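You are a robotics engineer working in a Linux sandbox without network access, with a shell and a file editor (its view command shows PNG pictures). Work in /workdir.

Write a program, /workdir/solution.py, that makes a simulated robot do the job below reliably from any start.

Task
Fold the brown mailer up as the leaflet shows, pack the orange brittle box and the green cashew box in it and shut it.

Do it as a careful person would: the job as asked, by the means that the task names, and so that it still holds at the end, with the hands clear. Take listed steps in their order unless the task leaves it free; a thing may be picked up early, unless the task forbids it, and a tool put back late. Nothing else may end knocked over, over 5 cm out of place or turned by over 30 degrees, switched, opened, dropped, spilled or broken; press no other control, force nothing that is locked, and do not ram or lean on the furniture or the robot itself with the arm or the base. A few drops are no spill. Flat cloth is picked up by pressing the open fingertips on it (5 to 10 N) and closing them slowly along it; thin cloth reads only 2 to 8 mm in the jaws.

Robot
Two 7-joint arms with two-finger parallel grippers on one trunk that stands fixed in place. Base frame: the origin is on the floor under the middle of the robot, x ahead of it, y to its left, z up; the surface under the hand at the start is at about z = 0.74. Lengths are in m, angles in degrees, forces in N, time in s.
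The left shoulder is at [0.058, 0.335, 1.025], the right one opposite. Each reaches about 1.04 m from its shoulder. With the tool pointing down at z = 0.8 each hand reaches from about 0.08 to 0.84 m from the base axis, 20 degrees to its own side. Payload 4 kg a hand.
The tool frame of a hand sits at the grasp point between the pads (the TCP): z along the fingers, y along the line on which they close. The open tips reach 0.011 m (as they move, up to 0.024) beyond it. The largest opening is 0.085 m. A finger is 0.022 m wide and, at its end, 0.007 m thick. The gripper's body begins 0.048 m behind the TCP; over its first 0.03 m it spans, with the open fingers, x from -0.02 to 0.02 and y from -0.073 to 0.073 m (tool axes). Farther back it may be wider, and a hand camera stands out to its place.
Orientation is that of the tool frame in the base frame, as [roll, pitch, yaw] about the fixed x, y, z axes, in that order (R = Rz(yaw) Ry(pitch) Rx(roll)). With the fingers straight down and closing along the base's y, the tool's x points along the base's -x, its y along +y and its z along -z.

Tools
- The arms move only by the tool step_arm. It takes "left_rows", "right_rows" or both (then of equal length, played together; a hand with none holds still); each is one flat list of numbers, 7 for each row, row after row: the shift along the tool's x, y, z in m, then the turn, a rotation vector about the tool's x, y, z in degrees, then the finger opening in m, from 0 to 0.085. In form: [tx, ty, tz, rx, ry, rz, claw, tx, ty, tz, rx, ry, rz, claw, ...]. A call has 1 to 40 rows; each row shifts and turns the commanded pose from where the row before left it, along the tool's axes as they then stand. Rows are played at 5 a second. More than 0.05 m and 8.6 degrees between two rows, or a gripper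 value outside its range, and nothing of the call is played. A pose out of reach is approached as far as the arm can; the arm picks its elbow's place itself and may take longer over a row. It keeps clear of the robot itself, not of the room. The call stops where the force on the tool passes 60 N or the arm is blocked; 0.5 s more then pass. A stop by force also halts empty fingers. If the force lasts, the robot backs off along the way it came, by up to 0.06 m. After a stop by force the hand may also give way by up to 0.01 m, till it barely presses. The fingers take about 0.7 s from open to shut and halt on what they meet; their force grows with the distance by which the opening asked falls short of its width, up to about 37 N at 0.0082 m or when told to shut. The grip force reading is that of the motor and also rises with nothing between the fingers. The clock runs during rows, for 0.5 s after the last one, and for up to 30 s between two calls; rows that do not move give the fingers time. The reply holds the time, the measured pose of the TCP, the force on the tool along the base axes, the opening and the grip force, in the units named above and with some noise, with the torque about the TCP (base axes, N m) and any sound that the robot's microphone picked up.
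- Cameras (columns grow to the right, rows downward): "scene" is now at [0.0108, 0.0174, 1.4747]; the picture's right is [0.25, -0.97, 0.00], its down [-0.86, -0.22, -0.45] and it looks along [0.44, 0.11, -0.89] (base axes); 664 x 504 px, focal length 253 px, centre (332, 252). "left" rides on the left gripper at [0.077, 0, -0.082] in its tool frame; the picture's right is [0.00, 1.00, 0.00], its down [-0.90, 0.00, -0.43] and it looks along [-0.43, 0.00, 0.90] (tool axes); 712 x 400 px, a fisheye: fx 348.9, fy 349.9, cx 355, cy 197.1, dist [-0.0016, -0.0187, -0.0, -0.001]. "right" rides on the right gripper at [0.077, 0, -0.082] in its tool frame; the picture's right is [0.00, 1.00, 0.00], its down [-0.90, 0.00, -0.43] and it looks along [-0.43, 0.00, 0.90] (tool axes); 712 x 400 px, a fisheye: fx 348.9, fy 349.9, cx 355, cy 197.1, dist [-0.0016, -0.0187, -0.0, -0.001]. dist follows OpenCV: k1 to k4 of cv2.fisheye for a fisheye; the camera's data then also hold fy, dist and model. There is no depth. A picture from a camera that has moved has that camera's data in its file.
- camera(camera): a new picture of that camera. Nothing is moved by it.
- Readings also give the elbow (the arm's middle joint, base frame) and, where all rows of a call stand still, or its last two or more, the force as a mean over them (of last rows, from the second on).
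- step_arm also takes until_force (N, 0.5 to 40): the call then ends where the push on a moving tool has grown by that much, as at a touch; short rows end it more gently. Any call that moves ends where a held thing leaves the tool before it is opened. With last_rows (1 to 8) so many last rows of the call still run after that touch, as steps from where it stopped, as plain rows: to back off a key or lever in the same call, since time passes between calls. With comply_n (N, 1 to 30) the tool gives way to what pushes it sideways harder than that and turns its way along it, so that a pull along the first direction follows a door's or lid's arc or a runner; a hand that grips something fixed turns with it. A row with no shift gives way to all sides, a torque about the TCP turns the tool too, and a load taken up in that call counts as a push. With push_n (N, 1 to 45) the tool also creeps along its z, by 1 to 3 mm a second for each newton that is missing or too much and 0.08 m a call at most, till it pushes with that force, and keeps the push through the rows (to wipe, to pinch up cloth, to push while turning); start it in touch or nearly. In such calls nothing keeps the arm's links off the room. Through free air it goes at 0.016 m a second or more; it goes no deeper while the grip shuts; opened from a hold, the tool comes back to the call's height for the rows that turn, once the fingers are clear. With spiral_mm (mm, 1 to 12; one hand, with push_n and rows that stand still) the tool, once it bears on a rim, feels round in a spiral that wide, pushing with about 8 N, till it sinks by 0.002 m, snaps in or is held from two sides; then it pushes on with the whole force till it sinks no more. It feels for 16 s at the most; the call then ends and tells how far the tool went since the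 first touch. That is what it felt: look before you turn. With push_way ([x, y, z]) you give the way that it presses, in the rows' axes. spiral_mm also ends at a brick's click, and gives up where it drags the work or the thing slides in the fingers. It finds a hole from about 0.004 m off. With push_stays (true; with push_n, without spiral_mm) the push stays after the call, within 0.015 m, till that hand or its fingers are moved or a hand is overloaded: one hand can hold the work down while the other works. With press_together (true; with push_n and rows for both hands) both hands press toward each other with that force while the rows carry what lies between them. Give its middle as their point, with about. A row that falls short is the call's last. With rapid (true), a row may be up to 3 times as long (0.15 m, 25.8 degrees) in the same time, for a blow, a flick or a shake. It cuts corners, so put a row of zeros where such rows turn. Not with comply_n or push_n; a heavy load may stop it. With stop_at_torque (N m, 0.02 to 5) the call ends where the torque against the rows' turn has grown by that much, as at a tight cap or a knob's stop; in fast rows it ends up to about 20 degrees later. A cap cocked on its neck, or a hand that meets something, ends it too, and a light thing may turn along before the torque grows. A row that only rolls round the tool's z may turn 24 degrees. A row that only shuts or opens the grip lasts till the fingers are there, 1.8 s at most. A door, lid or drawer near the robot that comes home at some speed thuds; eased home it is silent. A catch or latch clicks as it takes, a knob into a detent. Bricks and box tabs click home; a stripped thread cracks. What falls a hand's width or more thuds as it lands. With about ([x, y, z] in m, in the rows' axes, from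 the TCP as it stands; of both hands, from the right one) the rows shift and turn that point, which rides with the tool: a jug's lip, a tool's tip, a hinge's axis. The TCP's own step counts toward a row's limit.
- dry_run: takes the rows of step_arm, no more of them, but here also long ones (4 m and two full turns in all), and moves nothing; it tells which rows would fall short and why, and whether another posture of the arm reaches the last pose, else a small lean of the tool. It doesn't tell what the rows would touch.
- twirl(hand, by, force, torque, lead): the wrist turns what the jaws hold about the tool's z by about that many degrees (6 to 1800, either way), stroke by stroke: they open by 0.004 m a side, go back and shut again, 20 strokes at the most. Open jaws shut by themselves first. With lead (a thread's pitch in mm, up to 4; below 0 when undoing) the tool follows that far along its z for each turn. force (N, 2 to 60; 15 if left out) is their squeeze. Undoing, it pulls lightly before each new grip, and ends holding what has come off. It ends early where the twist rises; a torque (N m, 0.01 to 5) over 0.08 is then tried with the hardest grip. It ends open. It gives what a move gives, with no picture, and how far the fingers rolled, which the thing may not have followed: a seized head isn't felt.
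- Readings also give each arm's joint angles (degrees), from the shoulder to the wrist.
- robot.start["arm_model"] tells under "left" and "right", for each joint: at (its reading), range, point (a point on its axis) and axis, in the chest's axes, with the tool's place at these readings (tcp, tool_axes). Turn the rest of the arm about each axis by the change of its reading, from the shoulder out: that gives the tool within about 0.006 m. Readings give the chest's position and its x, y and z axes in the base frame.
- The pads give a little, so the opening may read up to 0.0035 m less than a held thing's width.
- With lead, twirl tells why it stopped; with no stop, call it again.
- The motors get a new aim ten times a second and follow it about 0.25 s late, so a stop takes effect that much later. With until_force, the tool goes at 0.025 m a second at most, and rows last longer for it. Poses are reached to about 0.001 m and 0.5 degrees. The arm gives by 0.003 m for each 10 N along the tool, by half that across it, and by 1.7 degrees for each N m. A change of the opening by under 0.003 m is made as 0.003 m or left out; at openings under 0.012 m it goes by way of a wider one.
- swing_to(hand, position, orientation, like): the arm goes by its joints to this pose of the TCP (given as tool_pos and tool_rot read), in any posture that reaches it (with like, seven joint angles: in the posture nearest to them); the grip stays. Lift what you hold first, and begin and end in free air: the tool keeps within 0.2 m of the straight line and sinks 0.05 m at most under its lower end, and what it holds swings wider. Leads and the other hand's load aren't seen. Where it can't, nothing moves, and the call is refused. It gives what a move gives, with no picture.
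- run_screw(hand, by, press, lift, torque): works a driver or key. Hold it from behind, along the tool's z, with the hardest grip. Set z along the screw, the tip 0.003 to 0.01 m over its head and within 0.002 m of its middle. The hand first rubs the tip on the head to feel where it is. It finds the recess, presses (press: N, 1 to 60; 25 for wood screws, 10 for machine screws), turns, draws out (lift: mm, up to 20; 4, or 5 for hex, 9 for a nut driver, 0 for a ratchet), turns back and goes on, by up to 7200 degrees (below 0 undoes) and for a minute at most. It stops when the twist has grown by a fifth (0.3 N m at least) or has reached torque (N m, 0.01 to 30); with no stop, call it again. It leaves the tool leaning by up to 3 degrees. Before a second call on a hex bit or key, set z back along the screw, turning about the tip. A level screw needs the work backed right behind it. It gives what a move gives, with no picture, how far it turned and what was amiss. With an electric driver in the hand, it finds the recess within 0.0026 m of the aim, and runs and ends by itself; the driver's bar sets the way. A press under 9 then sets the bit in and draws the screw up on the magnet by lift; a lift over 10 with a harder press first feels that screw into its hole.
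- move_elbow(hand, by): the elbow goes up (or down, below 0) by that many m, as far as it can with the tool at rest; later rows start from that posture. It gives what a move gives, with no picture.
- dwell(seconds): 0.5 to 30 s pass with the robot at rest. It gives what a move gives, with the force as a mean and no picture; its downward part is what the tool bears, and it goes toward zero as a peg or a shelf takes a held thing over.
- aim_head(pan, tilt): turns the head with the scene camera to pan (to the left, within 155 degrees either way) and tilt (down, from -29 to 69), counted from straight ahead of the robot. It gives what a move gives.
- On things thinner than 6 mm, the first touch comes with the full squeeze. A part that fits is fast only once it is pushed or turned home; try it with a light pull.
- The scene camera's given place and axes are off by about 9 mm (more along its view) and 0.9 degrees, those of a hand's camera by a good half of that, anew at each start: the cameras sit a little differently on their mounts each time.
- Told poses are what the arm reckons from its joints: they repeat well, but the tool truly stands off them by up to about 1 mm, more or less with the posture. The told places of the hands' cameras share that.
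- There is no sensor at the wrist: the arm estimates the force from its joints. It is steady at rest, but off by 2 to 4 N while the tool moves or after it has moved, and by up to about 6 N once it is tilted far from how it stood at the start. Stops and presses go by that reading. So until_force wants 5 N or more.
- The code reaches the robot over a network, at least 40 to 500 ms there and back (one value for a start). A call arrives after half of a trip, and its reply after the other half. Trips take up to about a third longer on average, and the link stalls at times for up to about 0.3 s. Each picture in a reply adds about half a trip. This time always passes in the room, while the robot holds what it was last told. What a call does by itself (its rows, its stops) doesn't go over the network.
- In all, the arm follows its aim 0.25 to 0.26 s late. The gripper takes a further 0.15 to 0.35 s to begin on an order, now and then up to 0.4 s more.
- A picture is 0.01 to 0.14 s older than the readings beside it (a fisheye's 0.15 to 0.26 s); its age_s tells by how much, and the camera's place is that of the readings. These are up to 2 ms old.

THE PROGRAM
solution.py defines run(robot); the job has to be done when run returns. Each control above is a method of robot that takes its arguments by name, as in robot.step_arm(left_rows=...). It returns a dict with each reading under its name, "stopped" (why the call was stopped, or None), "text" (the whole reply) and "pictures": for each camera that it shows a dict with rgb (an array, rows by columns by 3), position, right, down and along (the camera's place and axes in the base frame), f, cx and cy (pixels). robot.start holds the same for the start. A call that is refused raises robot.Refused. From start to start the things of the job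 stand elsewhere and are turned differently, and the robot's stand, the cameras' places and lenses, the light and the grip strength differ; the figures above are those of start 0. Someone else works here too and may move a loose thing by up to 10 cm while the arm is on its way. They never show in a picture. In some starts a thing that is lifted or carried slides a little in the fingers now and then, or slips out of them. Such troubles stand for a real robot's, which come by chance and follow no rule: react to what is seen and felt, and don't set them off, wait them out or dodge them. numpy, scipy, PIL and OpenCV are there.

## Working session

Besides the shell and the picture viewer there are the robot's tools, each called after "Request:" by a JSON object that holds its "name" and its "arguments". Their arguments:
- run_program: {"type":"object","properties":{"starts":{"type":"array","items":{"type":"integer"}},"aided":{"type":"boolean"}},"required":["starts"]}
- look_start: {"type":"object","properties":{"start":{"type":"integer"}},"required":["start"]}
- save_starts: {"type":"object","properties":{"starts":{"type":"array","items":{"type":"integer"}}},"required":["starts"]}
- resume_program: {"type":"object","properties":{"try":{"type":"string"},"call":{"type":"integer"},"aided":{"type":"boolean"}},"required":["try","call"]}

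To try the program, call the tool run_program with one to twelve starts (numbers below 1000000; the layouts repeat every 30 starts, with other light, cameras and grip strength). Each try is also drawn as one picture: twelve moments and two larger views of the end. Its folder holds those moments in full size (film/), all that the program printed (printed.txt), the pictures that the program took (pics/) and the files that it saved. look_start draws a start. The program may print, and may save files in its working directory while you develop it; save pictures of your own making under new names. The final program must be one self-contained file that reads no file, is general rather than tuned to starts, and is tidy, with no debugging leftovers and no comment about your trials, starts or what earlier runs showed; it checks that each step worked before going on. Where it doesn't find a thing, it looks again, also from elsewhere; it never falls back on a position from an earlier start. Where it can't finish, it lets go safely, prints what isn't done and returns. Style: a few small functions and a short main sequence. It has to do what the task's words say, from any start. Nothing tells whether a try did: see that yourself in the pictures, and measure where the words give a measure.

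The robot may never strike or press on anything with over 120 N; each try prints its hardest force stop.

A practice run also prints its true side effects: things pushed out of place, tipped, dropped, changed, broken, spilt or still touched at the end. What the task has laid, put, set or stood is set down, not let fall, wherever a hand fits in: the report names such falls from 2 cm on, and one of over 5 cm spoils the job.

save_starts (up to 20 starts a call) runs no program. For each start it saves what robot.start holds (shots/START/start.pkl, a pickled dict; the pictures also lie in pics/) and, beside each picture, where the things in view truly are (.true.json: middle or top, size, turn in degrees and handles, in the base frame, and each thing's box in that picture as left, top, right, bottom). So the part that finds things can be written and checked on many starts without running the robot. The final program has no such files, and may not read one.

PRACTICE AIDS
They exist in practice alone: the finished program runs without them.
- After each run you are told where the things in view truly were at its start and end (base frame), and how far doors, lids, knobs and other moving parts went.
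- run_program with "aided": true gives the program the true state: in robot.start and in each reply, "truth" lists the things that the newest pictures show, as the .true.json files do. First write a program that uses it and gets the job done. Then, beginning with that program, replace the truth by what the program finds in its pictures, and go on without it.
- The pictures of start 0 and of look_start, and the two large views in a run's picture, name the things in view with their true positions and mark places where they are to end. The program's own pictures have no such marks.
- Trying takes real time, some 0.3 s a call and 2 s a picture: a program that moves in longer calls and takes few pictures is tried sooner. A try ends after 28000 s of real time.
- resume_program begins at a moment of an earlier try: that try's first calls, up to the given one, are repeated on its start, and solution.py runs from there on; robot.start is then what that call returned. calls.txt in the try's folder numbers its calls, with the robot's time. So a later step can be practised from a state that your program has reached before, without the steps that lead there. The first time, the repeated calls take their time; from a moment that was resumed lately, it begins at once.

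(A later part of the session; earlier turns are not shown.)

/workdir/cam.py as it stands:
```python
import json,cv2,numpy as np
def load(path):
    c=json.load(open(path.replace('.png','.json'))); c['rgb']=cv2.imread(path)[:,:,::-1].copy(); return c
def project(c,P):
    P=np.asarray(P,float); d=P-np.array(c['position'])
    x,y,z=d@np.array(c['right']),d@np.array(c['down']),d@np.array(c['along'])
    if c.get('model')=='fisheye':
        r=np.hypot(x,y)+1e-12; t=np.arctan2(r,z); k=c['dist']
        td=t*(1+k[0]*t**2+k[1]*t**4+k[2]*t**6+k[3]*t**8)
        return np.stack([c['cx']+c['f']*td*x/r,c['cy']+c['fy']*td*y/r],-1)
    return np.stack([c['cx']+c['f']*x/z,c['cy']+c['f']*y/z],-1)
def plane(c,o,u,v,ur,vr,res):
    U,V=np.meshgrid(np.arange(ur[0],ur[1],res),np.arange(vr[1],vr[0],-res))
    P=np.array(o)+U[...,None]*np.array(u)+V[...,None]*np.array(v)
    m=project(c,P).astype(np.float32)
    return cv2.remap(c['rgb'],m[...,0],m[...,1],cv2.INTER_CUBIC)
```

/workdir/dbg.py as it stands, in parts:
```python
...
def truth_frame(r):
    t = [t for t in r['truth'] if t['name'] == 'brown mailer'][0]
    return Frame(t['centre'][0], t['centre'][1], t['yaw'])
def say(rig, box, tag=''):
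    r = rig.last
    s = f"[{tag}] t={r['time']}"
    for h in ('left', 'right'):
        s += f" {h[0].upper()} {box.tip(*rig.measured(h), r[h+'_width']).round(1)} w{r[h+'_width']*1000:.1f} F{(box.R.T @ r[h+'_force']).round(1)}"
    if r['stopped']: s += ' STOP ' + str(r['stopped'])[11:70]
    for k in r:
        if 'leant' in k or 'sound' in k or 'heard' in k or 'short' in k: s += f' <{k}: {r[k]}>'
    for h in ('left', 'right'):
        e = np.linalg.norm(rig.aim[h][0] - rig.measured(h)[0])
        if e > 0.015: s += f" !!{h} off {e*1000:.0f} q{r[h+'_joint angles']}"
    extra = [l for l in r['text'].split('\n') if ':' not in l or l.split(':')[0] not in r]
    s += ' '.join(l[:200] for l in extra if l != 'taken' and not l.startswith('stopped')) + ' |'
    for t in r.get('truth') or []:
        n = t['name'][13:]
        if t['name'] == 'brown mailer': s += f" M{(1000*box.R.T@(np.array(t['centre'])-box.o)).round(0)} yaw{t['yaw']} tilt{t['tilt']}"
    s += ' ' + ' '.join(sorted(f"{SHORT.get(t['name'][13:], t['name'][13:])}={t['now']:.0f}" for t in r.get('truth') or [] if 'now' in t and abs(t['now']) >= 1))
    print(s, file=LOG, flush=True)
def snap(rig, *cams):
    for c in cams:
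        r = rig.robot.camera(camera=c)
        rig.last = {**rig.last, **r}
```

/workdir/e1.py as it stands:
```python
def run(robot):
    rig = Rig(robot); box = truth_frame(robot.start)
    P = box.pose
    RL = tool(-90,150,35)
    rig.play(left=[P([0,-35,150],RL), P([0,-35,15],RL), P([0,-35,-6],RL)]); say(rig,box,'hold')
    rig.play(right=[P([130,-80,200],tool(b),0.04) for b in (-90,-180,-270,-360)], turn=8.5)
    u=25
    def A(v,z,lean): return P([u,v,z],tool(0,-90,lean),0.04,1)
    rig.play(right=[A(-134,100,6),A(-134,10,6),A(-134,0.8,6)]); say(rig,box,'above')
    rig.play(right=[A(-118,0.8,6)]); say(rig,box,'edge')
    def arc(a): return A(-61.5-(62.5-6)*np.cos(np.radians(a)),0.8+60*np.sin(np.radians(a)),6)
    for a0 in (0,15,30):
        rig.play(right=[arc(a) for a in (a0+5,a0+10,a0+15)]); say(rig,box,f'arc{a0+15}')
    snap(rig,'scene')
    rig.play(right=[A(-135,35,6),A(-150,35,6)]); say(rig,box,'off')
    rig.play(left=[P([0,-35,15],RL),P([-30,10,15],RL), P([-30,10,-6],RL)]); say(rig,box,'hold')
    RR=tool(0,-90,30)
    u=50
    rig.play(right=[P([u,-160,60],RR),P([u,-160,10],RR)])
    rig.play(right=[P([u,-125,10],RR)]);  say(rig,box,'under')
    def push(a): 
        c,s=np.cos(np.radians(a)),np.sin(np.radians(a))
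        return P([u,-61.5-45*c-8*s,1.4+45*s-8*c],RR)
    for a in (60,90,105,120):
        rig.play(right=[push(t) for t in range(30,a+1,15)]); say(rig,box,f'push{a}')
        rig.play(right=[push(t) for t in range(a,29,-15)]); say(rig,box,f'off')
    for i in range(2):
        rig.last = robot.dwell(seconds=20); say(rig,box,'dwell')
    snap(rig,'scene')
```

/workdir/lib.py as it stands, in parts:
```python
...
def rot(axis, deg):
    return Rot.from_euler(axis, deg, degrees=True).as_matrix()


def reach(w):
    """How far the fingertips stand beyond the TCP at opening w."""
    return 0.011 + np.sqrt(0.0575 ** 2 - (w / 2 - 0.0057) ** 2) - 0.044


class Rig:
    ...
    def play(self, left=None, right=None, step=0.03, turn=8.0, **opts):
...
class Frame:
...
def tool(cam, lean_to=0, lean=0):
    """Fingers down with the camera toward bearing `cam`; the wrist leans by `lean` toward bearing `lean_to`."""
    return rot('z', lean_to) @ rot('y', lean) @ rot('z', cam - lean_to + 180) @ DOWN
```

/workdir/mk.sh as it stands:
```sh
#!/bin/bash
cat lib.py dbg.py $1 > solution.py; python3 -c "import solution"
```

```bash
cd /workdir; cat $(ls -d runs/* | tail -1)/log.txt
```

```text
[hold] t=4.2 L [  1.5 -34.9   6.7] w0.0 F[-5.2 -1.  23.2] R [103.7  -1.1 226.4] w85.1 F[-0.6 -0.1 -0.6] | M[0. 0. 1.] yaw-85.0 tilt0 
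[above] t=14.4 L [  1.8 -34.7   6.6] w0.0 F[-4.4 -0.8 23.3] R [  25.2 -115.     3. ] w39.6 F[ 0.2  1.2 -1.3] | M[ 1. -0.  1.] yaw-85.0 tilt0 
[edge] t=15.2 L [  1.8 -34.7   6.6] w0.0 F[-4.3 -0.6 23.1] R [ 25.2 -99.7   5.4] w40.3 F[-0.6 -2.6  4.6] | M[ 1. -0.  1.] yaw-85.0 tilt0 
[arc15] t=16.4 L [  1.8 -34.7   6.6] w0.0 F[-4.4 -0.5 23.3] R [ 24.7 -95.8  18.8] w40.0 F[-1.1  0.1 -1.7] | M[ 1. -0.  1.] yaw-85.0 tilt0 
[arc30] t=17.6 L [  1.9 -34.7   6.6] w0.0 F[-4.3 -0.5 23.3] R [ 25.3 -90.6  33.7] w40.0 F[-0.2 -0.7 -1.9] | M[ 1. -0.  1.] yaw-85.0 tilt0 
[arc45] t=18.7 L [  1.9 -34.7   6.6] w0.0 F[-4.1 -0.5 23.1] R [ 24.8 -81.6  46.2] w40.0 F[-1.  -0.2 -0.6] | M[ 1. -0.  1.] yaw-85.0 tilt0 
[off] t=20.2 L [  1.9 -34.6   6.6] w0.0 F[-4.2 -0.4 23.3] R [  25.5 -130.4   37.8] w40.0 F[-0.2  0.2 -1.2] | M[ 1. -0.  1.] yaw-85.0 tilt0 
[hold] t=21.6 L [-29.5  11.2   6.7] w0.0 F[-5.6 -2.6 23.1] R [  25.4 -130.    37.8] w40.0 F[-0.1 -0.1 -0.9] | M[ 1. -0.  1.] yaw-85.0 tilt0 
[under] t=24.3 L [-29.3  11.3   6.7] w0.0 F[-5.8 -2.5 23.2] R [  36.6 -109.7   38.9] w0.0 F[ 0.2  0.1 -1.9] !!right off 39 q[47.6, 26.6, 18.6, 140.4, 21.0, -1.4, -138.0] | M[ 1. -0.  1.] yaw-85.0 tilt0 
[push60] t=25.5 L [-29.3  11.3   6.7] w0.0 F[-5.8 -2.4 23.2] R [ 36.5 -69.5  57.2] w0.0 F[-0.1 -1.2 -1.5] !!right off 38 q[35.1, 24.9, 7.1, 132.5, 28.4, 8.1, -141.7] | M[ 1. -0.  1.] yaw-85.0 tilt0 
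[off] t=26.7 L [-29.2  11.3   6.7] w0.0 F[-5.6 -2.3 23. ] R [ 36.7 -88.   40.8] w0.0 F[-0.9 -0.2 -1.3] !!right off 36 q[41.5, 27.0, 13.5, 136.4, 28.6, 2.1, -143.6] | M[ 1. -0.  1.] yaw-85.0 tilt0 
[push90] t=28.3 L [-29.2  11.3   6.7] w0.0 F[-5.8 -2.6 23.2] R [ 37.1 -46.9  62.2] w0.0 F[-0.7 -1.1 -0.8] !!right off 35 q[30.3, 25.6, 3.2, 128.6, 26.4, 11.3, -137.8] | M[ 1. -0.  1.] yaw-85.0 tilt0 
[off] t=29.9 L [-29.2  11.4   6.7] w0.0 F[-5.5 -2.3 23.1] R [ 36.6 -87.8  41.5] w0.0 F[-0.8  0.6 -1. ] !!right off 37 q[41.5, 26.8, 13.6, 136.4, 27.3, 2.1, -142.3] | M[ 1. -0.  1.] yaw-85.0 tilt0 
[push105] t=31.6 L [-29.1  11.4   6.7] w0.0 F[-5.6 -2.5 23.3] R [ 36.5 -35.5  59.7] w0.0 F[-0.4  0.6 -0.6] !!right off 34 q[28.1, 26.8, 1.3, 126.6, 28.0, 12.2, -138.7] | M[ 1. -0.  1.] yaw-85.0 tilt0 
[off] t=33.6 L [-29.1  11.4   6.7] w0.0 F[-5.4 -2.2 23.1] R [ 36.6 -88.2  41.3] w0.0 F[-0.3 -0.1 -0.8] !!right off 37 q[41.5, 26.8, 13.5, 136.5, 29.1, 2.1, -144.1] | M[ 1. -0.  1.] yaw-85.0 tilt0 
[push120] t=35.6 L [-29.   11.4   6.7] w0.0 F[-5.2 -2.5 22.9] R [ 36.7 -24.9  54.8] w0.0 F[-0.2 -0.1 -0.7] !!right off 32 q[26.5, 28.3, 0.1, 125.2, 29.7, 12.2, -139.7] | M[ 1. -0.  1.] yaw-85.0 tilt0 
[off] t=37.5 L [-29.   11.5   6.7] w0.0 F[-5.2 -2.3 23.1] R [ 36.2 -88.1  41.3] w0.0 F[-0.2  0.2 -1.3] !!right off 37 q[41.4, 26.8, 13.3, 136.4, 30.8, 2.2, -145.9] | M[ 1. -0.  1.] yaw-85.0 tilt0 
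[dwell] t=58.1 L [-28.5  11.6   6.8] w0.0 F[-4.2 -1.8 22.8] R [ 36.4 -87.6  41.1] w0.0 F[-1.3  0.  -0.6] !!right off 37 q[41.3, 26.9, 13.3, 136.4, 30.8, 2.2, -145.8] | M[ 1. -0.  1.] yaw-85.0 tilt0 
[dwell] t=78.7 L [-28.1  11.8   6.8] w0.0 F[-3.6 -1.6 22.7] R [ 36.4 -87.6  41.1] w0.0 F[-1.3  0.1 -0.7] !!right off 37 q[41.3, 26.9, 13.3, 136.4, 30.8, 2.2, -145.8] | M[2. 1. 1.] yaw-85.0 tilt0 
```

```bash
cd /workdir
python3 - <<'E'
s=open('/workdir/dbg.py').read()
s=s.replace("if 'leant' in k or 'sound' in k or 'heard' in k or 'short' in k:","if not k.startswith(('left_','right_','chest','head','stop','t','pictures')) and 'allow a turn' not in k or 'the ' in k and 'allow a turn' not in k:")
open('/workdir/dbg.py','w').write(s)
s=open('/workdir/e1.py').read()
s=s.replace("A(-134,100,6),A(-134,10,6),A(-134,0.8,6)","A(-130,100,4),A(-130,10,4),A(-130,-1,4)").replace("rig.play(right=[A(-118,0.8,6)])","rig.play(right=[A(-118,-1,4)],step=0.003)")
s=s.replace("0.04,1)","0.06,1)").replace("0.8+60*np.sin(np.radians(a)),6)","-0.5+60*np.sin(np.radians(a)),4)").replace("RR=tool(0,-90,30)","RR=tool(-90,-90,12)")
s=s.replace("    u=50\n","    u=50\n    rig.play(right=[P([90,-140,100],tool(0)),P([90,-140,100],tool(90)),P([90,-140,100],tool(180)),P([90,-140,100],tool(-90))])\n")
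s=s.replace("P([u,-160,60],RR),P([u,-160,10],RR)","P([u,-145,60],RR),P([u,-145,5],RR)").replace("P([u,-125,10],RR)","P([u,-120,5],RR)").replace("-61.5-45*c-8*s,1.4+45*s-8*c","-61.5-11-40*c-1.4*s,1.4+40*s-15*c")
open('/workdir/e1.py','w').write(s)
E
./mk.sh e1.py
```

```text
(no output)
```

Request:
{"name": "run_program", "arguments": {"starts": [2], "aided": true}}

```text
start 2: the program ran to its end; ended at 88 s after 24 calls; force stops 0; side effects: order box is still touched; picture: runs/013_start2/film.png
truly, at the start (base frame, m): brown mailer middle [0.482, -0.13, 0.741], turned -85.0 degrees; orange brittle box middle [0.53, 0.176, 0.749], turned -7.0 degrees; brown mailer inside top [0.486, -0.13, 0.743], turned -85.0 degrees; green cashew box middle [0.421, 0.306, 0.75], turned -1.0 degrees; brown mailer right outer wall middle [0.494, -0.264, 0.741], turned to 0.0 degrees (shut 90.0, open 0.0); brown mailer right wall top middle [0.497, -0.299, 0.741], turned to 0.0 degrees (shut 90.0, open 0.0); brown mailer right front ear middle [0.402, -0.265, 0.741], turned to -0.0 degrees (shut 90.0, open 0.0); brown mailer right back ear middle [0.585, -0.248, 0.741], turned to 0.0 degrees (shut 90.0, open 0.0); brown mailer right inner wall middle [0.5, -0.333, 0.741], turned to 0.0 degrees (shut 90.0, open 0.0); brown mailer front wall middle [0.389, -0.139, 0.741], turned to 0.0 degrees (shut 90.0, open 0.0); brown mailer back wall middle [0.574, -0.121, 0.741], turned to -0.0 degrees (shut 90.0, open 0.0); leaflet middle [0.728, 0.278, 0.873], turned -92.0 degrees; brown mailer right lid wing middle [0.677, -0.228, 0.741], turned to 0.0 degrees (shut 90.0, open 0.0); brown mailer left inner wall middle [0.463, 0.073, 0.741], turned to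 0.0 degrees (shut 90.0, open 0.0); brown mailer lid middle [0.665, -0.113, 0.741], turned to -0.0 degrees (shut 90.0, open 0.0); brown mailer left wall top middle [0.466, 0.039, 0.741], turned to 0.0 degrees (shut 90.0, open 0.0)
truly, at the end (base frame, m): brown mailer middle [0.484, -0.131, 0.741], turned -84.0 degrees; orange brittle box middle [0.53, 0.176, 0.749], turned -7.0 degrees; brown mailer inside top [0.488, -0.131, 0.743], turned -84.0 degrees; green cashew box middle [0.421, 0.306, 0.75], turned -1.0 degrees; brown mailer front wall middle [0.392, -0.14, 0.742], turned to 0.0 degrees (shut 90.0, open 0.0); brown mailer right front ear middle [0.405, -0.267, 0.742], turned to 0.0 degrees (shut 90.0, open 0.0); brown mailer back wall middle [0.577, -0.122, 0.741], turned to 0.0 degrees (shut 90.0, open 0.0); brown mailer left outer wall middle [0.471, 0.003, 0.742], turned to 0.0 degrees (shut 90.0, open 0.0); brown mailer left back ear middle [0.563, 0.004, 0.742], turned to 0.0 degrees (shut 90.0, open 0.0); brown mailer left wall top middle [0.468, 0.038, 0.742], turned to -0.0 degrees (shut 90.0, open 0.0); brown mailer left front ear middle [0.38, -0.013, 0.742], turned to 0.0 degrees (shut 90.0, open 0.0); brown mailer right outer wall middle [0.497, -0.266, 0.742], turned to 0.1 degrees (shut 90.0, open 0.0); brown mailer left inner wall middle [0.464, 0.072, 0.742], turned to -0.0 degrees (shut 90.0, open 0.0); brown mailer right wall top middle [0.5, -0.3, 0.742], turned to -0.0 degrees (shut 90.0, open 0.0); brown mailer lid middle [0.668, -0.113, 0.742], turned to -0.0 degrees (shut 90.0, open 0.0); brown mailer left lid wing middle [0.657, 0.002, 0.742], turned to 0.0 degrees (shut 90.0, open 0.0)
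truly, parts that move: brown mailer right outer wall turns from 90 (shut) to 0 (open) degrees: 0 at the start, 0 to 0.2 on the way, 0.1 at the end; brown mailer right wall top turns from 90 (shut) to 0 (open) degrees: 0 at the start, 0 to 0 on the way, -0 at the end; brown mailer right front ear turns from 90 (shut) to 0 (open) degrees: -0 at the start, -0 to -0 on the way, 0 at the end; brown mailer right back ear turns from 90 (shut) to 0 (open) degrees: 0 at the start, 0 to 0 on the way, 0 at the end; brown mailer right inner wall turns from 90 (shut) to 0 (open) degrees: 0 at the start, 0 to 0 on the way, -0 at the end; brown mailer front wall turns from 90 (shut) to 0 (open) degrees: 0 at the start, 0 to 0 on the way, 0 at the end; brown mailer back wall turns from 90 (shut) to 0 (open) degrees: -0 at the start, -0 to -0 on the way, 0 at the end; brown mailer right lid wing turns from 90 (shut) to 0 (open) degrees: 0 at the start, 0 to 0 on the way, 0 at the end
```

```bash
cd /workdir; cat $(ls -d runs/* | tail -1)/log.txt
```

```text
[hold] t=4.2 L [  1.5 -34.9   6.7] w0.0 F[-5.2 -1.  23.2] R [103.7  -1.1 226.4] w85.1 F[-0.6 -0.1 -0.6] | M[0. 0. 1.] yaw-85.0 tilt0 
[above] t=14.4 L [  1.8 -34.7   6.6] w0.0 F[-4.3 -0.6 23.1] R [  24.7 -100.4    2.6] w60.7 F[-0.3  1.4  2.5] | M[ 1. -0.  1.] yaw-85.0 tilt0 
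[edge] t=15.8 L [  1.9 -34.6   6.6] w0.0 F[-3.9 -0.3 22.9] R [ 24.8 -93.7   2. ] w61.4 F[-1.1 -8.2  5.4] | M[ 1. -0.  1.] yaw-85.0 tilt0 
[arc15] t=16.9 L [  2.5 -33.2   6.6] w0.0 F[-2.2  0.1 21.9] R [ 25.3 -86.9  17.5] w60.3 F[-0.5 -1.3 -2. ] | M[1. 2. 1.] yaw-84.0 tilt0 
[arc30] t=18.1 L [  2.5 -33.2   6.6] w0.0 F[-2.4 -0.1 22.2] R [ 25.6 -80.3  32.2] w60.3 F[-1.  -0.3 -0.3] | M[1. 2. 1.] yaw-84.0 tilt0 
[arc45] t=19.3 L [  2.6 -33.3   6.6] w0.0 F[-2.5 -0.1 22.2] R [ 25.5 -71.8  44.5] w60.3 F[-1.6 -0.2 -0.9] | M[1. 2. 1.] yaw-84.0 tilt0 
[off] t=20.6 L [  2.6 -33.3   6.6] w0.0 F[-2.4  0.2 22. ] R [  25.5 -120.7   38.7] w60.3 F[-1.  -0.4 -0.9] | M[1. 2. 1.] yaw-84.0 tilt0 
[hold] t=22.0 L [-29.2  10.5   6.7] w0.0 F[-5.6 -2.5 24.2] R [  25.3 -120.4   38.5] w60.3 F[-0.8  0.2 -0.6] | M[1. 1. 1.] yaw-84.0 tilt0 
[under] t=33.0 L [-28.9  10.7   6.7] w0.0 F[-5.1 -2.3 23.8] R [  50.1 -120.     5.3] w0.0 F[-0.1  0.  -2.1] | M[1. 2. 1.] yaw-84.0 tilt0 
[push60] t=34.2 L [-28.9  10.7   6.7] w0.0 F[-5.1 -2.3 23.8] R [ 50.3 -93.4  29.1] w0.0 F[-0.9 -0.6 -0.9] | M[1. 2. 1.] yaw-84.0 tilt0 
[off] t=35.4 L [-28.9  10.7   6.7] w0.0 F[-5.  -2.2 23.6] R [  49.9 -107.8    8.3] w0.0 F[-0.3  0.8 -0.5] | M[1. 2. 1.] yaw-84.0 tilt0 
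[push90] t=37.2 L [-28.8  10.8   6.7] w0.0 F[-5.  -2.3 23.8] R [ 49.7 -74.2  42. ] w0.0 F[ 0.1 -0.5 -1.5] | M[1. 2. 1.] yaw-84.0 tilt0 
[off] t=38.7 L [-28.8  10.8   6.7] w0.0 F[-5.2 -2.5 24.1] R [  49.8 -107.9    8.3] w0.0 F[-0.3 -0.1 -0.5] | M[1. 2. 1.] yaw-84.0 tilt0 
[push105] t=40.5 L [-28.8  10.8   6.7] w0.0 F[-4.8 -2.3 23.8] R [ 49.7 -63.8  44.4] w0.0 F[-1.7 -0.3 -1.1] | M[1. 2. 1.] yaw-84.0 tilt0 
[off] t=42.3 L [-28.7  10.8   6.7] w0.0 F[-4.6 -2.1 23.6] R [  50.1 -108.1    8.6] w0.0 F[-0.8  0.3 -1.4] | M[1. 2. 1.] yaw-84.0 tilt0 
[push120] t=44.3 L [-28.6  10.9   6.7] w0.0 F[-4.8 -2.2 23.7] R [ 49.9 -54.1  43.4] w0.0 F[ 0.4 -0.1 -1.7] | M[1. 2. 1.] yaw-84.0 tilt0 
[off] t=46.3 L [-28.6  10.9   6.6] w0.0 F[-4.6 -2.  23.6] R [  50.3 -108.5    8.4] w0.0 F[-0.8 -0.1 -1.2] | M[1. 2. 1.] yaw-84.0 tilt0 
[dwell] t=66.9 L [-28.4  10.9   6.5] w0.0 F[-4.  -1.8 23.7] R [  50.  -108.1    8.7] w0.0 F[-0.9 -0.  -1.3] | M[1. 2. 1.] yaw-84.0 tilt0 
[dwell] t=87.5 L [-28.2  11.1   6.5] w0.0 F[-3.4 -1.4 23.5] R [  50.  -108.1    8.7] w0.0 F[-0.9 -0.  -1.3] | M[1. 2. 1.] yaw-84.0 tilt0 
```

```bash
cd /workdir; cat > e1.py <<'E'

def run(robot):
    rig = Rig(robot); box = truth_frame(robot.start)
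    P = box.pose
    RL = tool(-90,150,30)
    rig.play(left=[P([15,-40,150],RL), P([15,-40,15],RL), P([15,-40,-11],RL)]); say(rig,box,'hold')
    rig.play(right=[P([130,-80,200],tool(b),0.04) for b in (-90,-180,-270,-360)], turn=8.5)
    u=25
    for lean,push in ((3,7),(3,12)):
        def A(v,z): return P([u,v,z],tool(0,-90,lean),0.07,1)
        rig.play(right=[A(-130,30),A(-130,10),A(-130,-1)]); say(rig,box,'above')
        rig.play(right=[A(-124+push,-1)],step=0.003); say(rig,box,'edge')
        def arc(a): return A(-61.5+push-62.5*np.cos(np.radians(a)),-0.5+62*np.sin(np.radians(a)))
        for a in (4,8,12,16,22,30,40):
            rig.play(right=[arc(a-2),arc(a)]); say(rig,box,f'arc{a}')
        rig.play(right=[A(-135,35)]); say(rig,box,'off')
        if [t for t in rig.last['truth'] if t['name'].endswith('front wall')][0]['now']>10: break
    rig.play(right=[A(-150,35)])
    rig.play(left=[P([15,-40,15],RL),P([-30,10,15],RL), P([-30,10,-6],RL)]); say(rig,box,'hold')
    RR=tool(-90,-90,12)
    u=50
    rig.play(right=[P([90,-140,100],tool(0)),P([90,-140,100],tool(90)),P([90,-140,100],tool(180)),P([90,-140,100],tool(-90))])
    rig.play(right=[P([u,-145,60],RR),P([u,-145,5],RR)])
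    rig.play(right=[P([u,-120,5],RR)]);  say(rig,box,'under')
    if [t for t in rig.last['truth'] if t['name'].endswith('front wall')][0]['now']<10: return
    def push(a): 
        c,s=np.cos(np.radians(a)),np.sin(np.radians(a))
        return P([u,-61.5-11-40*c-1.4*s,1.4+40*s-15*c],RR)
    for a in (60,90,105,120):
        rig.play(right=[push(t) for t in range(30,a+1,15)]); say(rig,box,f'push{a}')
        rig.play(right=[push(t) for t in range(a,29,-15)]); say(rig,box,f'off')
    for i in range(2):
        rig.last = robot.dwell(seconds=20); say(rig,box,'dwell')
    snap(rig,'scene')
E
./mk.sh e1.py
```

```text
(no output)
```

Request:
{"name": "run_program", "arguments": {"starts": [2], "aided": true}}

```text
start 2: the program ran to its end; ended at 50 s after 27 calls; force stops 0; side effects: order box is still touched; picture: runs/014_start2/film.png
truly, at the start (base frame, m): brown mailer middle [0.482, -0.13, 0.741], turned -85.0 degrees; orange brittle box middle [0.53, 0.176, 0.749], turned -7.0 degrees; brown mailer inside top [0.486, -0.13, 0.743], turned -85.0 degrees; green cashew box middle [0.421, 0.306, 0.75], turned -1.0 degrees; brown mailer right outer wall middle [0.494, -0.264, 0.741], turned to 0.0 degrees (shut 90.0, open 0.0); brown mailer right wall top middle [0.497, -0.299, 0.741], turned to 0.0 degrees (shut 90.0, open 0.0); brown mailer right front ear middle [0.402, -0.265, 0.741], turned to -0.0 degrees (shut 90.0, open 0.0); brown mailer right back ear middle [0.585, -0.248, 0.741], turned to 0.0 degrees (shut 90.0, open 0.0); brown mailer right inner wall middle [0.5, -0.333, 0.741], turned to 0.0 degrees (shut 90.0, open 0.0); brown mailer front wall middle [0.389, -0.139, 0.741], turned to 0.0 degrees (shut 90.0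, open 0.0); brown mailer back wall middle [0.574, -0.121, 0.741], turned to -0.0 degrees (shut 90.0, open 0.0); leaflet middle [0.728, 0.278, 0.873], turned -92.0 degrees; brown mailer right lid wing middle [0.677, -0.228, 0.741], turned to 0.0 degrees (shut 90.0, open 0.0); brown mailer left inner wall middle [0.463, 0.073, 0.741], turned to 0.0 degrees (shut 90.0, open 0.0); brown mailer lid middle [0.665, -0.113, 0.741], turned to -0.0 degrees (shut 90.0, open 0.0); brown mailer left wall top middle [0.466, 0.039, 0.741], turned to 0.0 degrees (shut 90.0, open 0.0)
truly, at the end (base frame, m): brown mailer middle [0.487, -0.131, 0.741], turned -84.0 degrees; orange brittle box middle [0.53, 0.176, 0.749], turned -7.0 degrees; brown mailer inside top [0.491, -0.131, 0.743], turned -84.0 degrees; green cashew box middle [0.421, 0.306, 0.75], turned -1.0 degrees; brown mailer front wall middle [0.395, -0.14, 0.742], turned to 0.2 degrees (shut 90.0, open 0.0); brown mailer right front ear middle [0.408, -0.267, 0.742], turned to 0.0 degrees (shut 90.0, open 0.0); brown mailer back wall middle [0.58, -0.122, 0.741], turned to 0.0 degrees (shut 90.0, open 0.0); brown mailer left outer wall middle [0.474, 0.003, 0.742], turned to 0.2 degrees (shut 90.0, open 0.0); brown mailer left back ear middle [0.566, 0.005, 0.742], turned to 0.0 degrees (shut 90.0, open 0.0); brown mailer left wall top middle [0.47, 0.038, 0.742], turned to -0.0 degrees (shut 90.0, open 0.0); brown mailer left front ear middle [0.383, -0.013, 0.742], turned to 0.0 degrees (shut 90.0, open 0.0); brown mailer right outer wall middle [0.5, -0.265, 0.742], turned to 0.0 degrees (shut 90.0, open 0.0); brown mailer left inner wall middle [0.467, 0.072, 0.742], turned to -0.0 degrees (shut 90.0, open 0.0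); brown mailer lid middle [0.67, -0.113, 0.742], turned to -0.0 degrees (shut 90.0, open 0.0); brown mailer right wall top middle [0.503, -0.3, 0.742], turned to -0.0 degrees (shut 90.0, open 0.0); brown mailer right back ear middle [0.591, -0.249, 0.742], turned to 0.0 degrees (shut 90.0, open 0.0)
truly, parts that move: brown mailer right outer wall turns from 90 (shut) to 0 (open) degrees: 0 at the start, 0 to 0.3 on the way, 0 at the end; brown mailer right wall top turns from 90 (shut) to 0 (open) degrees: 0 at the start, 0 to 0 on the way, -0 at the end; brown mailer right front ear turns from 90 (shut) to 0 (open) degrees: -0 at the start, -0 to 0.1 on the way, 0 at the end; brown mailer right back ear turns from 90 (shut) to 0 (open) degrees: 0 at the start, 0 to 0 on the way, 0 at the end; brown mailer right inner wall turns from 90 (shut) to 0 (open) degrees: 0 at the start, 0 to 0 on the way, -0 at the end; brown mailer front wall turns from 90 (shut) to 0 (open) degrees: 0 at the start, 0 to 0.2 on the way, 0.2 at the end; brown mailer back wall turns from 90 (shut) to 0 (open) degrees: -0 at the start, -0 to -0 on the way, 0 at the end; brown mailer right lid wing turns from 90 (shut) to 0 (open) degrees: 0 at the start, 0 to 0 on the way, 0 at the end
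```

```bash
cd /workdir; cat $(ls -d runs/* | tail -1)/log.txt
```

```text
[hold] t=4.4 L [ 16.4 -39.8   5.9] w0.0 F[-8.8 -3.  32.9] R [103.6  -1.3 226.5] w85.1 F[ 0.1  1.  -1. ] !!left off 17 q[9.4, 68.8, -53.7, 81.2, 29.9, 39.8, 119.2] | M[0. 0. 1.] yaw-85.0 tilt0 
[above] t=14.6 L [ 17.2 -36.1   6.1] w0.0 F[-6.2  1.4 27.7] R [ 25.4 -99.8   2.7] w69.6 F[ 1.  -9.8  8. ] !!left off 17 q[8.5, 69.8, -54.6, 80.6, 29.7, 40.0, 120.5] | M[1. 3. 1.] yaw-85.0 tilt0 
[edge] t=16.1 L [ 17.7 -31.8   6.1] w0.0 F[-2.9  6.8 26.1] R [ 26.6 -94.8   2.8] w69.2 F[  2.3 -23.5  12.2] !!left off 19 q[8.3, 70.1, -54.8, 79.9, 29.4, 40.4, 120.7] | M[2. 7. 1.] yaw-84.0 tilt0 
[arc4] t=17.1 L [ 17.6 -31.    6.2] w0.0 F[-3.5  8.3 25.8] R [ 26.6 -93.4   3.1] w68.4 F[  1.8 -20.5   1.5] !!left off 19 q[8.2, 70.3, -54.9, 79.6, 29.3, 40.7, 120.8] | M[2. 8. 1.] yaw-84.0 tilt0 
[arc8] t=18.1 L [ 17.7 -30.5   6.3] w0.0 F[-3.3  9.  25.9] R [ 27.1 -93.6   4.1] w68.1 F[  1.8 -17.5  -5.5] !!left off 20 q[8.2, 70.4, -55.0, 79.4, 29.3, 40.8, 121.0] | M[2. 8. 1.] yaw-84.0 tilt0 
[arc12] t=19.1 L [ 18.  -29.6   6.4] w0.0 F[-2.2 10.5 25.5] R [ 27.7 -93.    6.4] w68.1 F[  2.1 -16.3  -8.9] !!left off 20 q[8.2, 70.2, -54.9, 79.5, 29.4, 40.7, 120.9] | M[2. 9. 1.] yaw-84.0 tilt0 
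[arc16] t=20.1 L [ 18.1 -28.2   6.3] w0.0 F[-1.7 11.3 25.5] R [ 28.6 -92.3  10.2] w67.7 F[  2.7 -16.2 -10. ] !!left off 21 q[8.3, 70.1, -54.8, 79.4, 29.4, 40.6, 120.7] | M[ 2. 10.  1.] yaw-84.0 tilt0 
[arc22] t=21.1 L [ 18.  -27.6   6.5] w0.0 F[-2.2 11.2 25.2] R [ 27.6 -87.9  19.3] w68.1 F[  3.3 -13.8  -5.3] !!left off 21 q[8.2, 70.1, -54.7, 79.6, 29.5, 40.4, 120.7] | M[ 2. 11.  1.] yaw-84.0 tilt0 
[arc30] t=22.1 L [ 18.  -27.4   6.6] w0.0 F[-1.5 12.3 24.3] R [ 28.1 -85.7  24.7] w67.7 F[  2.5 -14.7  -7.6] !!left off 21 q[8.1, 70.3, -54.9, 79.3, 29.2, 40.7, 120.7] | M[ 2. 11.  1.] yaw-84.0 tilt0 
[arc40] t=23.1 L [ 17.9 -25.9   6.4] w0.0 F[-0.5 14.1 25.1] R [ 27.1 -81.5  33.5] w67.3 F[  1.4 -18.4  -6.6] !!left off 22 q[8.2, 70.3, -54.7, 78.9, 29.0, 40.9, 120.3] !!right off 16 q[22.7, 32.9, -5.4, 119.9, 9.8, 25.8, -120.7] | M[ 2. 12.  1.] yaw-84.0 tilt0 
[off] t=24.0 L [ 18.1 -26.4   5.9] w0.0 F[-1.3 10.7 25.2] R [  25.6 -100.3   36.9] w69.9 F[-0.1  1.5 -0.2] !!left off 21 q[9.1, 68.7, -53.3, 80.8, 30.4, 38.7, 119.0] | M[ 2. 12.  1.] yaw-84.0 tilt0 
[above] t=25.2 L [ 17.9 -26.7   5.8] w0.0 F[-4.3  9.6 25.1] R [ 26.1 -94.5   2.1] w70.3 F[0.9 0.  3.6] !!left off 21 q[8.7, 68.8, -53.6, 81.3, 30.6, 38.1, 119.7] | M[ 2. 12.  1.] yaw-84.0 tilt0 
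[edge] t=27.0 L [ 18.  -26.6   6.1] w0.0 F[-2.5 12.3 24.5] R [ 26.5 -90.8   2.3] w69.2 F[  2.  -24.4  12.6] !!left off 21 q[8.2, 69.9, -54.5, 80.0, 29.8, 39.6, 120.6] | M[ 2. 12.  1.] yaw-84.0 tilt0 
[arc4] t=28.0 L [ 18.  -26.5   6.3] w0.0 F[-2.4 13.3 25.3] R [ 26.9 -89.6   2.4] w67.7 F[  1.9 -21.    0.8] !!left off 22 q[8.1, 70.1, -54.7, 79.6, 29.6, 40.1, 120.7] | M[ 2. 12.  1.] yaw-84.0 tilt0 
[arc8] t=29.0 L [ 17.7 -26.1   6.3] w0.0 F[-1.7 14.1 24.9] R [ 27.3 -89.5   3.1] w67.7 F[  2.3 -20.3  -5.6] !!left off 22 q[8.1, 70.3, -54.9, 79.3, 29.4, 40.5, 120.9] | M[ 2. 12.  1.] yaw-84.0 tilt0 
[arc12] t=30.0 L [ 17.7 -25.9   6.5] w0.0 F[-1.8 14.1 25.2] R [ 28.  -89.8   5.4] w67.3 F[  2.2 -17.  -11.2] !!left off 22 q[8.1, 70.3, -54.9, 79.2, 29.4, 40.7, 120.9] !!right off 16 q[24.0, 36.3, -3.7, 122.5, 9.5, 19.6, -120.0] | M[ 2. 12.  1.] yaw-84.0 tilt0 
[arc16] t=31.0 L [ 17.8 -25.6   6.5] w0.0 F[-1.7 14.1 25.7] R [ 28.3 -89.6   8.3] w67.3 F[  3.4 -17.4 -13. ] !!left off 22 q[8.1, 70.3, -54.8, 79.2, 29.4, 40.6, 120.9] !!right off 18 q[23.8, 36.0, -4.0, 121.9, 9.2, 21.0, -119.8] | M[ 2. 12.  1.] yaw-84.0 tilt0 
[arc22] t=31.9 L [ 17.5 -24.2   5.9] w0.0 F[-1.7 15.7 25.7] R [ 27.5 -84.6  19.3] w67.7 F[  3.2 -15.8  -2.9] !!left off 23 q[8.1, 70.1, -54.6, 79.4, 29.5, 40.4, 120.6] | M[ 1. 13.  1.] yaw-84.0 tilt0 
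[arc30] t=32.9 L [ 17.5 -24.2   6.1] w0.0 F[-1.  16.2 25.5] R [ 27.9 -82.7  24. ] w67.3 F[  2.1 -19.5  -8.4] !!left off 23 q[8.0, 70.4, -54.9, 79.0, 29.2, 40.8, 120.8] !!right off 16 q[23.3, 34.0, -4.3, 120.7, 8.7, 23.6, -119.2] | M[ 1. 13.  1.] yaw-84.0 tilt0 
[arc40] t=33.9 L [ 17.4 -22.7   6.5] w0.0 F[-1.  19.2 24.7] R [ 27.1 -78.5  32.1] w67.0 F[  1.3 -22.8  -8.9] !!left off 24 q[8.0, 70.5, -54.8, 78.6, 28.9, 41.1, 120.4] !!right off 18 q[22.9, 33.3, -4.7, 119.2, 8.2, 26.2, -118.8] | M[ 1. 14.  1.] yaw-84.0 tilt0 
[off] t=34.9 L [ 17.4 -26.5   5.9] w0.0 F[-3.6 11.1 26. ] R [ 25.2 -99.4  36.8] w69.9 F[0.4 0.4 0.5] !!left off 21 q[9.1, 68.7, -53.3, 80.8, 30.4, 38.7, 119.0] | M[ 2. 12.  1.] yaw-84.0 tilt0 
[hold] t=37.3 L [-29.2  11.1   6.2] w0.0 F[-4.5 -2.2 22.6] R [  24.9 -114.8   36.6] w69.9 F[-0.1  0.1 -0.6] | M[1. 5. 1.] yaw-84.0 tilt0 
[under] t=49.8 L [-28.9  11.4   6.2] w0.0 F[-3.9 -1.9 22.4] R [  50.5 -120.1    4.6] w0.0 F[-1.2 -1.  -0.4] | M[1. 5. 1.] yaw-84.0 tilt0 
```

```bash
cd /workdir
cat > e2.py <<'E'

def run(robot):
    import pickle
    rig = Rig(robot)
    box = Frame(0.45,-0.1,-90); P=box.pose
    out=[]
    def shot():
        robot.dwell(seconds=0.5); r=robot.camera(camera='right'); out.append({k:r[k] for k in r if k!='truth'})
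    # right camera looks along -u, horizontally
    RR=tool(180,0,0)
    rig.play(right=[P([200,0,250],tool(-90)),P([200,0,250],tool(-180)),P([200,0,250],tool(-270)),P([200,0,250],tool(-360)),P([130,0,270],tool(-360,0,64))],turn=8.5)
    for b,w in ((-90,0.085),(0,0.0),(0,0.085),(0,0.04)):
        rig.play(left=[P([-30,0,120],tool(b),w)]); shot()
    rig.play(left=[P([-30,0,120],tool(-90),0)]); shot()
    rig.play(left=[P([40,0,200],tool(-90),0.03)]); shot()
    pickle.dump(out,open('shots.pkl','wb'))
    say(rig,box)
E
./mk.sh e2.py
cat > geo.py <<'E'
"""Point-cloud model of the hand (tool frame, mm) and of the mailer's panels."""
import numpy as np, cv2
from functools import lru_cache
from scipy.spatial import cKDTree
from lib import rot, reach
def prism(poly,x0,x1,s=2.5):
    poly=np.array(poly,float); pts=[]
    for a,b in zip(poly,np.roll(poly,-1,0)):
        n=max(1,int(np.linalg.norm(b-a)/s)); pts+=[a+(b-a)*i/n for i in range(n)]
    pts=np.array(pts); xs=np.linspace(x0,x1,max(2,int((x1-x0)/s)+1))
    out=[np.c_[np.full(len(pts),x),pts] for x in xs]
    g=np.array([(y,z) for y in np.arange(poly[:,0].min(),poly[:,0].max(),s*1.5) for z in np.arange(poly[:,1].min(),poly[:,1].max(),s*1.5) if cv2.pointPolygonTest(poly.astype(np.float32),(float(y),float(z)),False)>0]).reshape(-1,2)
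    out+=[np.c_[np.full(len(g),x),g] for x in (x0,x1)]
    return np.vstack(out)
def hull(cs):
    pts=np.array([(y+r*np.cos(a),z+r*np.sin(a)) for y,z,r in cs for a in np.arange(0,6.28,0.5)],np.float32)
    return cv2.convexHull(pts)[:,0]
def cyl(r,z0,z1,s=5,ry=None):
    a=np.linspace(0,2*np.pi,int(2*np.pi*r/s),endpoint=False); ry=ry or r
    P=[np.c_[r*np.cos(a),ry*np.sin(a),np.full(len(a),z)] for z in np.linspace(z0,z1,int(abs(z1-z0)/s)+1)]
    P+=[np.c_[f*r*np.cos(a),f*ry*np.sin(a),np.full(len(a),z1)] for f in (0.85,0.7,0.5,0.3)]
    return np.vstack(P)
NAMES=['padP','padN','folP','folN','link','body','cam','wrist']
@lru_cache(200)
def hand(wmm):
    h=wmm/2; t=reach(wmm/1000)*1000; parts=[]
    ang=np.arctan2(h-5.7,t+33)-np.arctan2(37,44); 
    de=(30.6+31.5*np.cos(-ang)+4.1*np.sin(-ang), -83.5+31.5*np.sin(-ang)-4.1*np.cos(-ang))
    for i,sg in enumerate((1,-1)):
        m=np.array([1,sg,1])
        parts.append((i,prism([(h,t),(h+7,t),(h+7,t-37.5),(h,t-37.5)],-11,11,1.5)*m))
        parts.append((2+i,prism([(h+7,t-17),(h+13,t-20),(h+14,t-36),(h+7,t-37)],-9,9)*m))
        parts.append((2+i,prism(hull([(h+7.5,t-44.5,6),(h+25.5,t-51,5.5),(h+11,t-36,3)]),-13.5,13.5)*m))
        parts.append((4,prism(hull([(h+7.5,t-44.5,6),(13.2,-77.5,6)]),-19.5,19.5,4)*m))
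        parts.append((4,prism(hull([(h+25.5,t-51,5.5),(*de,6.5)]),-13.5,13.5,4)*m))
        parts.append((4,prism(hull([(30.6,-83.5,7),(*de,6.5)]),-13.5,13.5,4)*m))
    parts.append((5,cyl(37.5,-142,-85,ry=42.5))); parts.append((5,prism([(-38,-85),(-20,-65),(20,-65),(38,-85)],-30,30,4)))
    c=prism([(-16,0),(16,0),(16,-30),(-16,-30)],-16,16,4)@rot('y',-25.5).T+[77,0,-82]
    parts.append((6,c)); parts.append((6,prism([(-46,-143),(46,-143),(46,-170),(-46,-170)],40,75,5)))
    parts.append((7,cyl(45,-350,-142,8)))
    return np.vstack([p for _,p in parts]), np.concatenate([np.full(len(p),i) for i,p in parts])
E
```

```text
(no output)
```

Request:
{"name": "run_program", "arguments": {"starts": [2]}}

```text
start 2: the program ran to its end; ended at 30 s after 20 calls; force stops 0; side effects: none; picture: runs/015_start2/film.png
truly, at the start (base frame, m): brown mailer middle [0.482, -0.13, 0.741], turned -85.0 degrees; orange brittle box middle [0.53, 0.176, 0.749], turned -7.0 degrees; brown mailer inside top [0.486, -0.13, 0.743], turned -85.0 degrees; green cashew box middle [0.421, 0.306, 0.75], turned -1.0 degrees; brown mailer right outer wall middle [0.494, -0.264, 0.741], turned to 0.0 degrees (shut 90.0, open 0.0); brown mailer right wall top middle [0.497, -0.299, 0.741], turned to 0.0 degrees (shut 90.0, open 0.0); brown mailer right front ear middle [0.402, -0.265, 0.741], turned to -0.0 degrees (shut 90.0, open 0.0); brown mailer right back ear middle [0.585, -0.248, 0.741], turned to 0.0 degrees (shut 90.0, open 0.0); brown mailer right inner wall middle [0.5, -0.333, 0.741], turned to 0.0 degrees (shut 90.0, open 0.0); brown mailer front wall middle [0.389, -0.139, 0.741], turned to 0.0 degrees (shut 90.0, open 0.0); brown mailer back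 wall middle [0.574, -0.121, 0.741], turned to -0.0 degrees (shut 90.0, open 0.0); leaflet middle [0.728, 0.278, 0.873], turned -92.0 degrees; brown mailer right lid wing middle [0.677, -0.228, 0.741], turned to 0.0 degrees (shut 90.0, open 0.0); brown mailer left inner wall middle [0.463, 0.073, 0.741], turned to 0.0 degrees (shut 90.0, open 0.0); brown mailer lid middle [0.665, -0.113, 0.741], turned to -0.0 degrees (shut 90.0, open 0.0); brown mailer left wall top middle [0.466, 0.039, 0.741], turned to 0.0 degrees (shut 90.0, open 0.0)
truly, at the end (base frame, m): brown mailer middle [0.482, -0.13, 0.741], turned -85.0 degrees; orange brittle box middle [0.53, 0.176, 0.749], turned -7.0 degrees; brown mailer inside top [0.486, -0.13, 0.743], turned -85.0 degrees; green cashew box middle [0.421, 0.306, 0.75], turned -1.0 degrees; brown mailer front wall middle [0.389, -0.139, 0.741], turned to 0.0 degrees (shut 90.0, open 0.0); brown mailer back wall middle [0.574, -0.121, 0.741], turned to -0.0 degrees (shut 90.0, open 0.0); brown mailer right outer wall middle [0.494, -0.264, 0.741], turned to 0.0 degrees (shut 90.0, open 0.0); brown mailer right front ear middle [0.402, -0.265, 0.741], turned to -0.0 degrees (shut 90.0, open 0.0); brown mailer left outer wall middle [0.469, 0.005, 0.741], turned to 0.0 degrees (shut 90.0, open 0.0); brown mailer left front ear middle [0.378, -0.012, 0.741], turned to -0.0 degrees (shut 90.0, open 0.0); brown mailer right wall top middle [0.497, -0.299, 0.741], turned to 0.0 degrees (shut 90.0, open 0.0); brown mailer right back ear middle [0.585, -0.248, 0.741], turned to 0.0 degrees (shut 90.0, open 0.0); brown mailer left wall top middle [0.466, 0.039, 0.741], turned to 0.0 degrees (shut 90.0, open 0.0); brown mailer left back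 ear middle [0.561, 0.005, 0.741], turned to 0.0 degrees (shut 90.0, open 0.0); brown mailer right inner wall middle [0.5, -0.333, 0.741], turned to 0.0 degrees (shut 90.0, open 0.0); brown mailer left inner wall middle [0.463, 0.073, 0.741], turned to 0.0 degrees (shut 90.0, open 0.0)
truly, parts that move: brown mailer right outer wall turns from 90 (shut) to 0 (open) degrees: 0 at the start, 0 to 0 on the way, 0 at the end; brown mailer right wall top turns from 90 (shut) to 0 (open) degrees: 0 at the start, 0 to 0 on the way, 0 at the end; brown mailer right front ear turns from 90 (shut) to 0 (open) degrees: -0 at the start, -0 to -0 on the way, -0 at the end; brown mailer right back ear turns from 90 (shut) to 0 (open) degrees: 0 at the start, 0 to 0 on the way, 0 at the end; brown mailer right inner wall turns from 90 (shut) to 0 (open) degrees: 0 at the start, 0 to 0 on the way, 0 at the end; brown mailer front wall turns from 90 (shut) to 0 (open) degrees: 0 at the start, 0 to 0 on the way, 0 at the end; brown mailer back wall turns from 90 (shut) to 0 (open) degrees: -0 at the start, -0 to -0 on the way, -0 at the end; brown mailer right lid wing turns from 90 (shut) to 0 (open) degrees: 0 at the start, 0 to 0 on the way, 0 at the end
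```

```bash
cd /workdir; D=$(ls -d runs/* | tail -1); cat $D/log.txt; cat > v1.py <<E
import pickle,cv2,numpy as np
from cam import *; from geo import *
out=pickle.load(open('$D/shots.pkl','rb')); ims=[]
for r in out:
    c=r['pictures']['right']; im=cv2.convertScaleAbs(c['rgb'][:,:,::-1],alpha=2.2); im=cv2.resize(im,None,fx=1.6,fy=1.6,interpolation=cv2.INTER_CUBIC)
    H,_=hand(round(r['left_width']*1000)); W=H/1000@rot('xyz',r['left_tool_rot']).T+r['left_tool_pos']
    m=np.zeros(im.shape[:2],np.uint8)
    for x,y in (project(c,W)+.5)*1.6-.5: cv2.circle(m,(int(x),int(y)),1,255,-1)
    m=cv2.morphologyEx(m,cv2.MORPH_CLOSE,np.ones((11,11),np.uint8))
    cv2.drawContours(im,cv2.findContours(m,cv2.RETR_EXTERNAL,cv2.CHAIN_APPROX_NONE)[0],-1,(0,0,255),1)
    ims.append(cv2.rotate(im[:,330:810],cv2.ROTATE_180))
cv2.imwrite('m.png',np.vstack([np.hstack(ims[:3]),np.hstack(ims[3:])]))
E
python3 v1.py
```

```text
[] t=29.1 L [ 40.8  -0.2 199. ] w30.0 F[ 0.7  1.8 -0.1] R [130.7   0.1 270. ] w0.0 F[-0.7  0.3 -2.2] | Traceback (most recent call last):
  File "/workdir/v1.py", line 6, in <module>
    H,_=hand(round(r['left_width']*1000)); W=H/1000@rot('xyz',r['left_tool_rot']).T+r['left_tool_pos']
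                   ~^^^^^^^^^^^^^^
KeyError: 'left_width'
```

View /workdir/m.png

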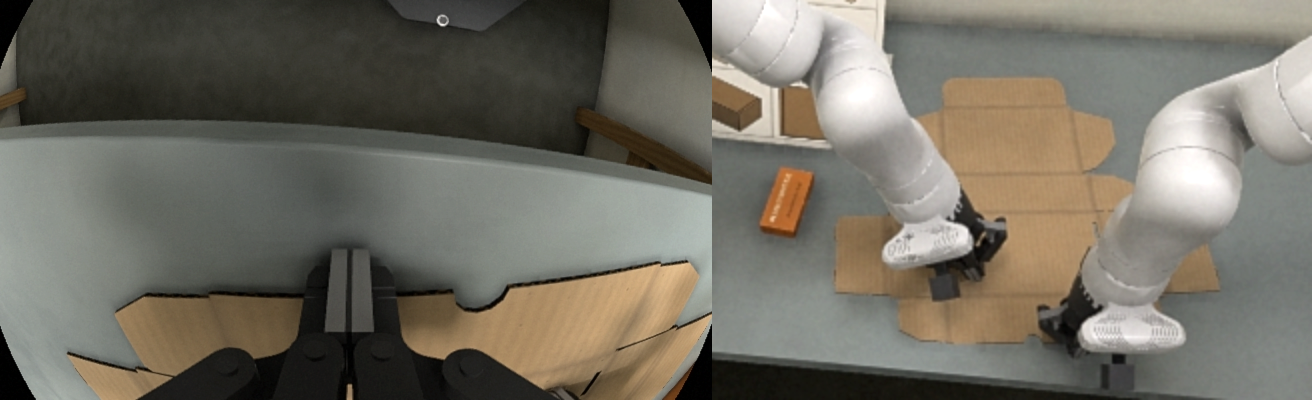

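```bash
cd /workdir; python3 - <<'E'
s=open('v1.py').read()
s=s.replace("for r in out:","from lib import *\nP=Frame(0.45,-0.1,-90).pose\nposes=[P([-30,0,120],tool(b),w) for b,w in ((-90,0.085),(0,0.0),(0,0.085),(0,0.04),(-90,0))]+[P([40,0,200],tool(-90),0.03)]\nfor r,(p,R,w) in zip(out,poses):")
s=s.replace("round(r['left_width']*1000)","round(w*1000)").replace("rot('xyz',r['left_tool_rot']).T+r['left_tool_pos']","R.T+p")
s+="print(list(out[0]))\n"
open('v1.py','w').write(s)
E
python3 v1.py
```

```text
['stopped', 'text', 'taken', 'pictures']
```

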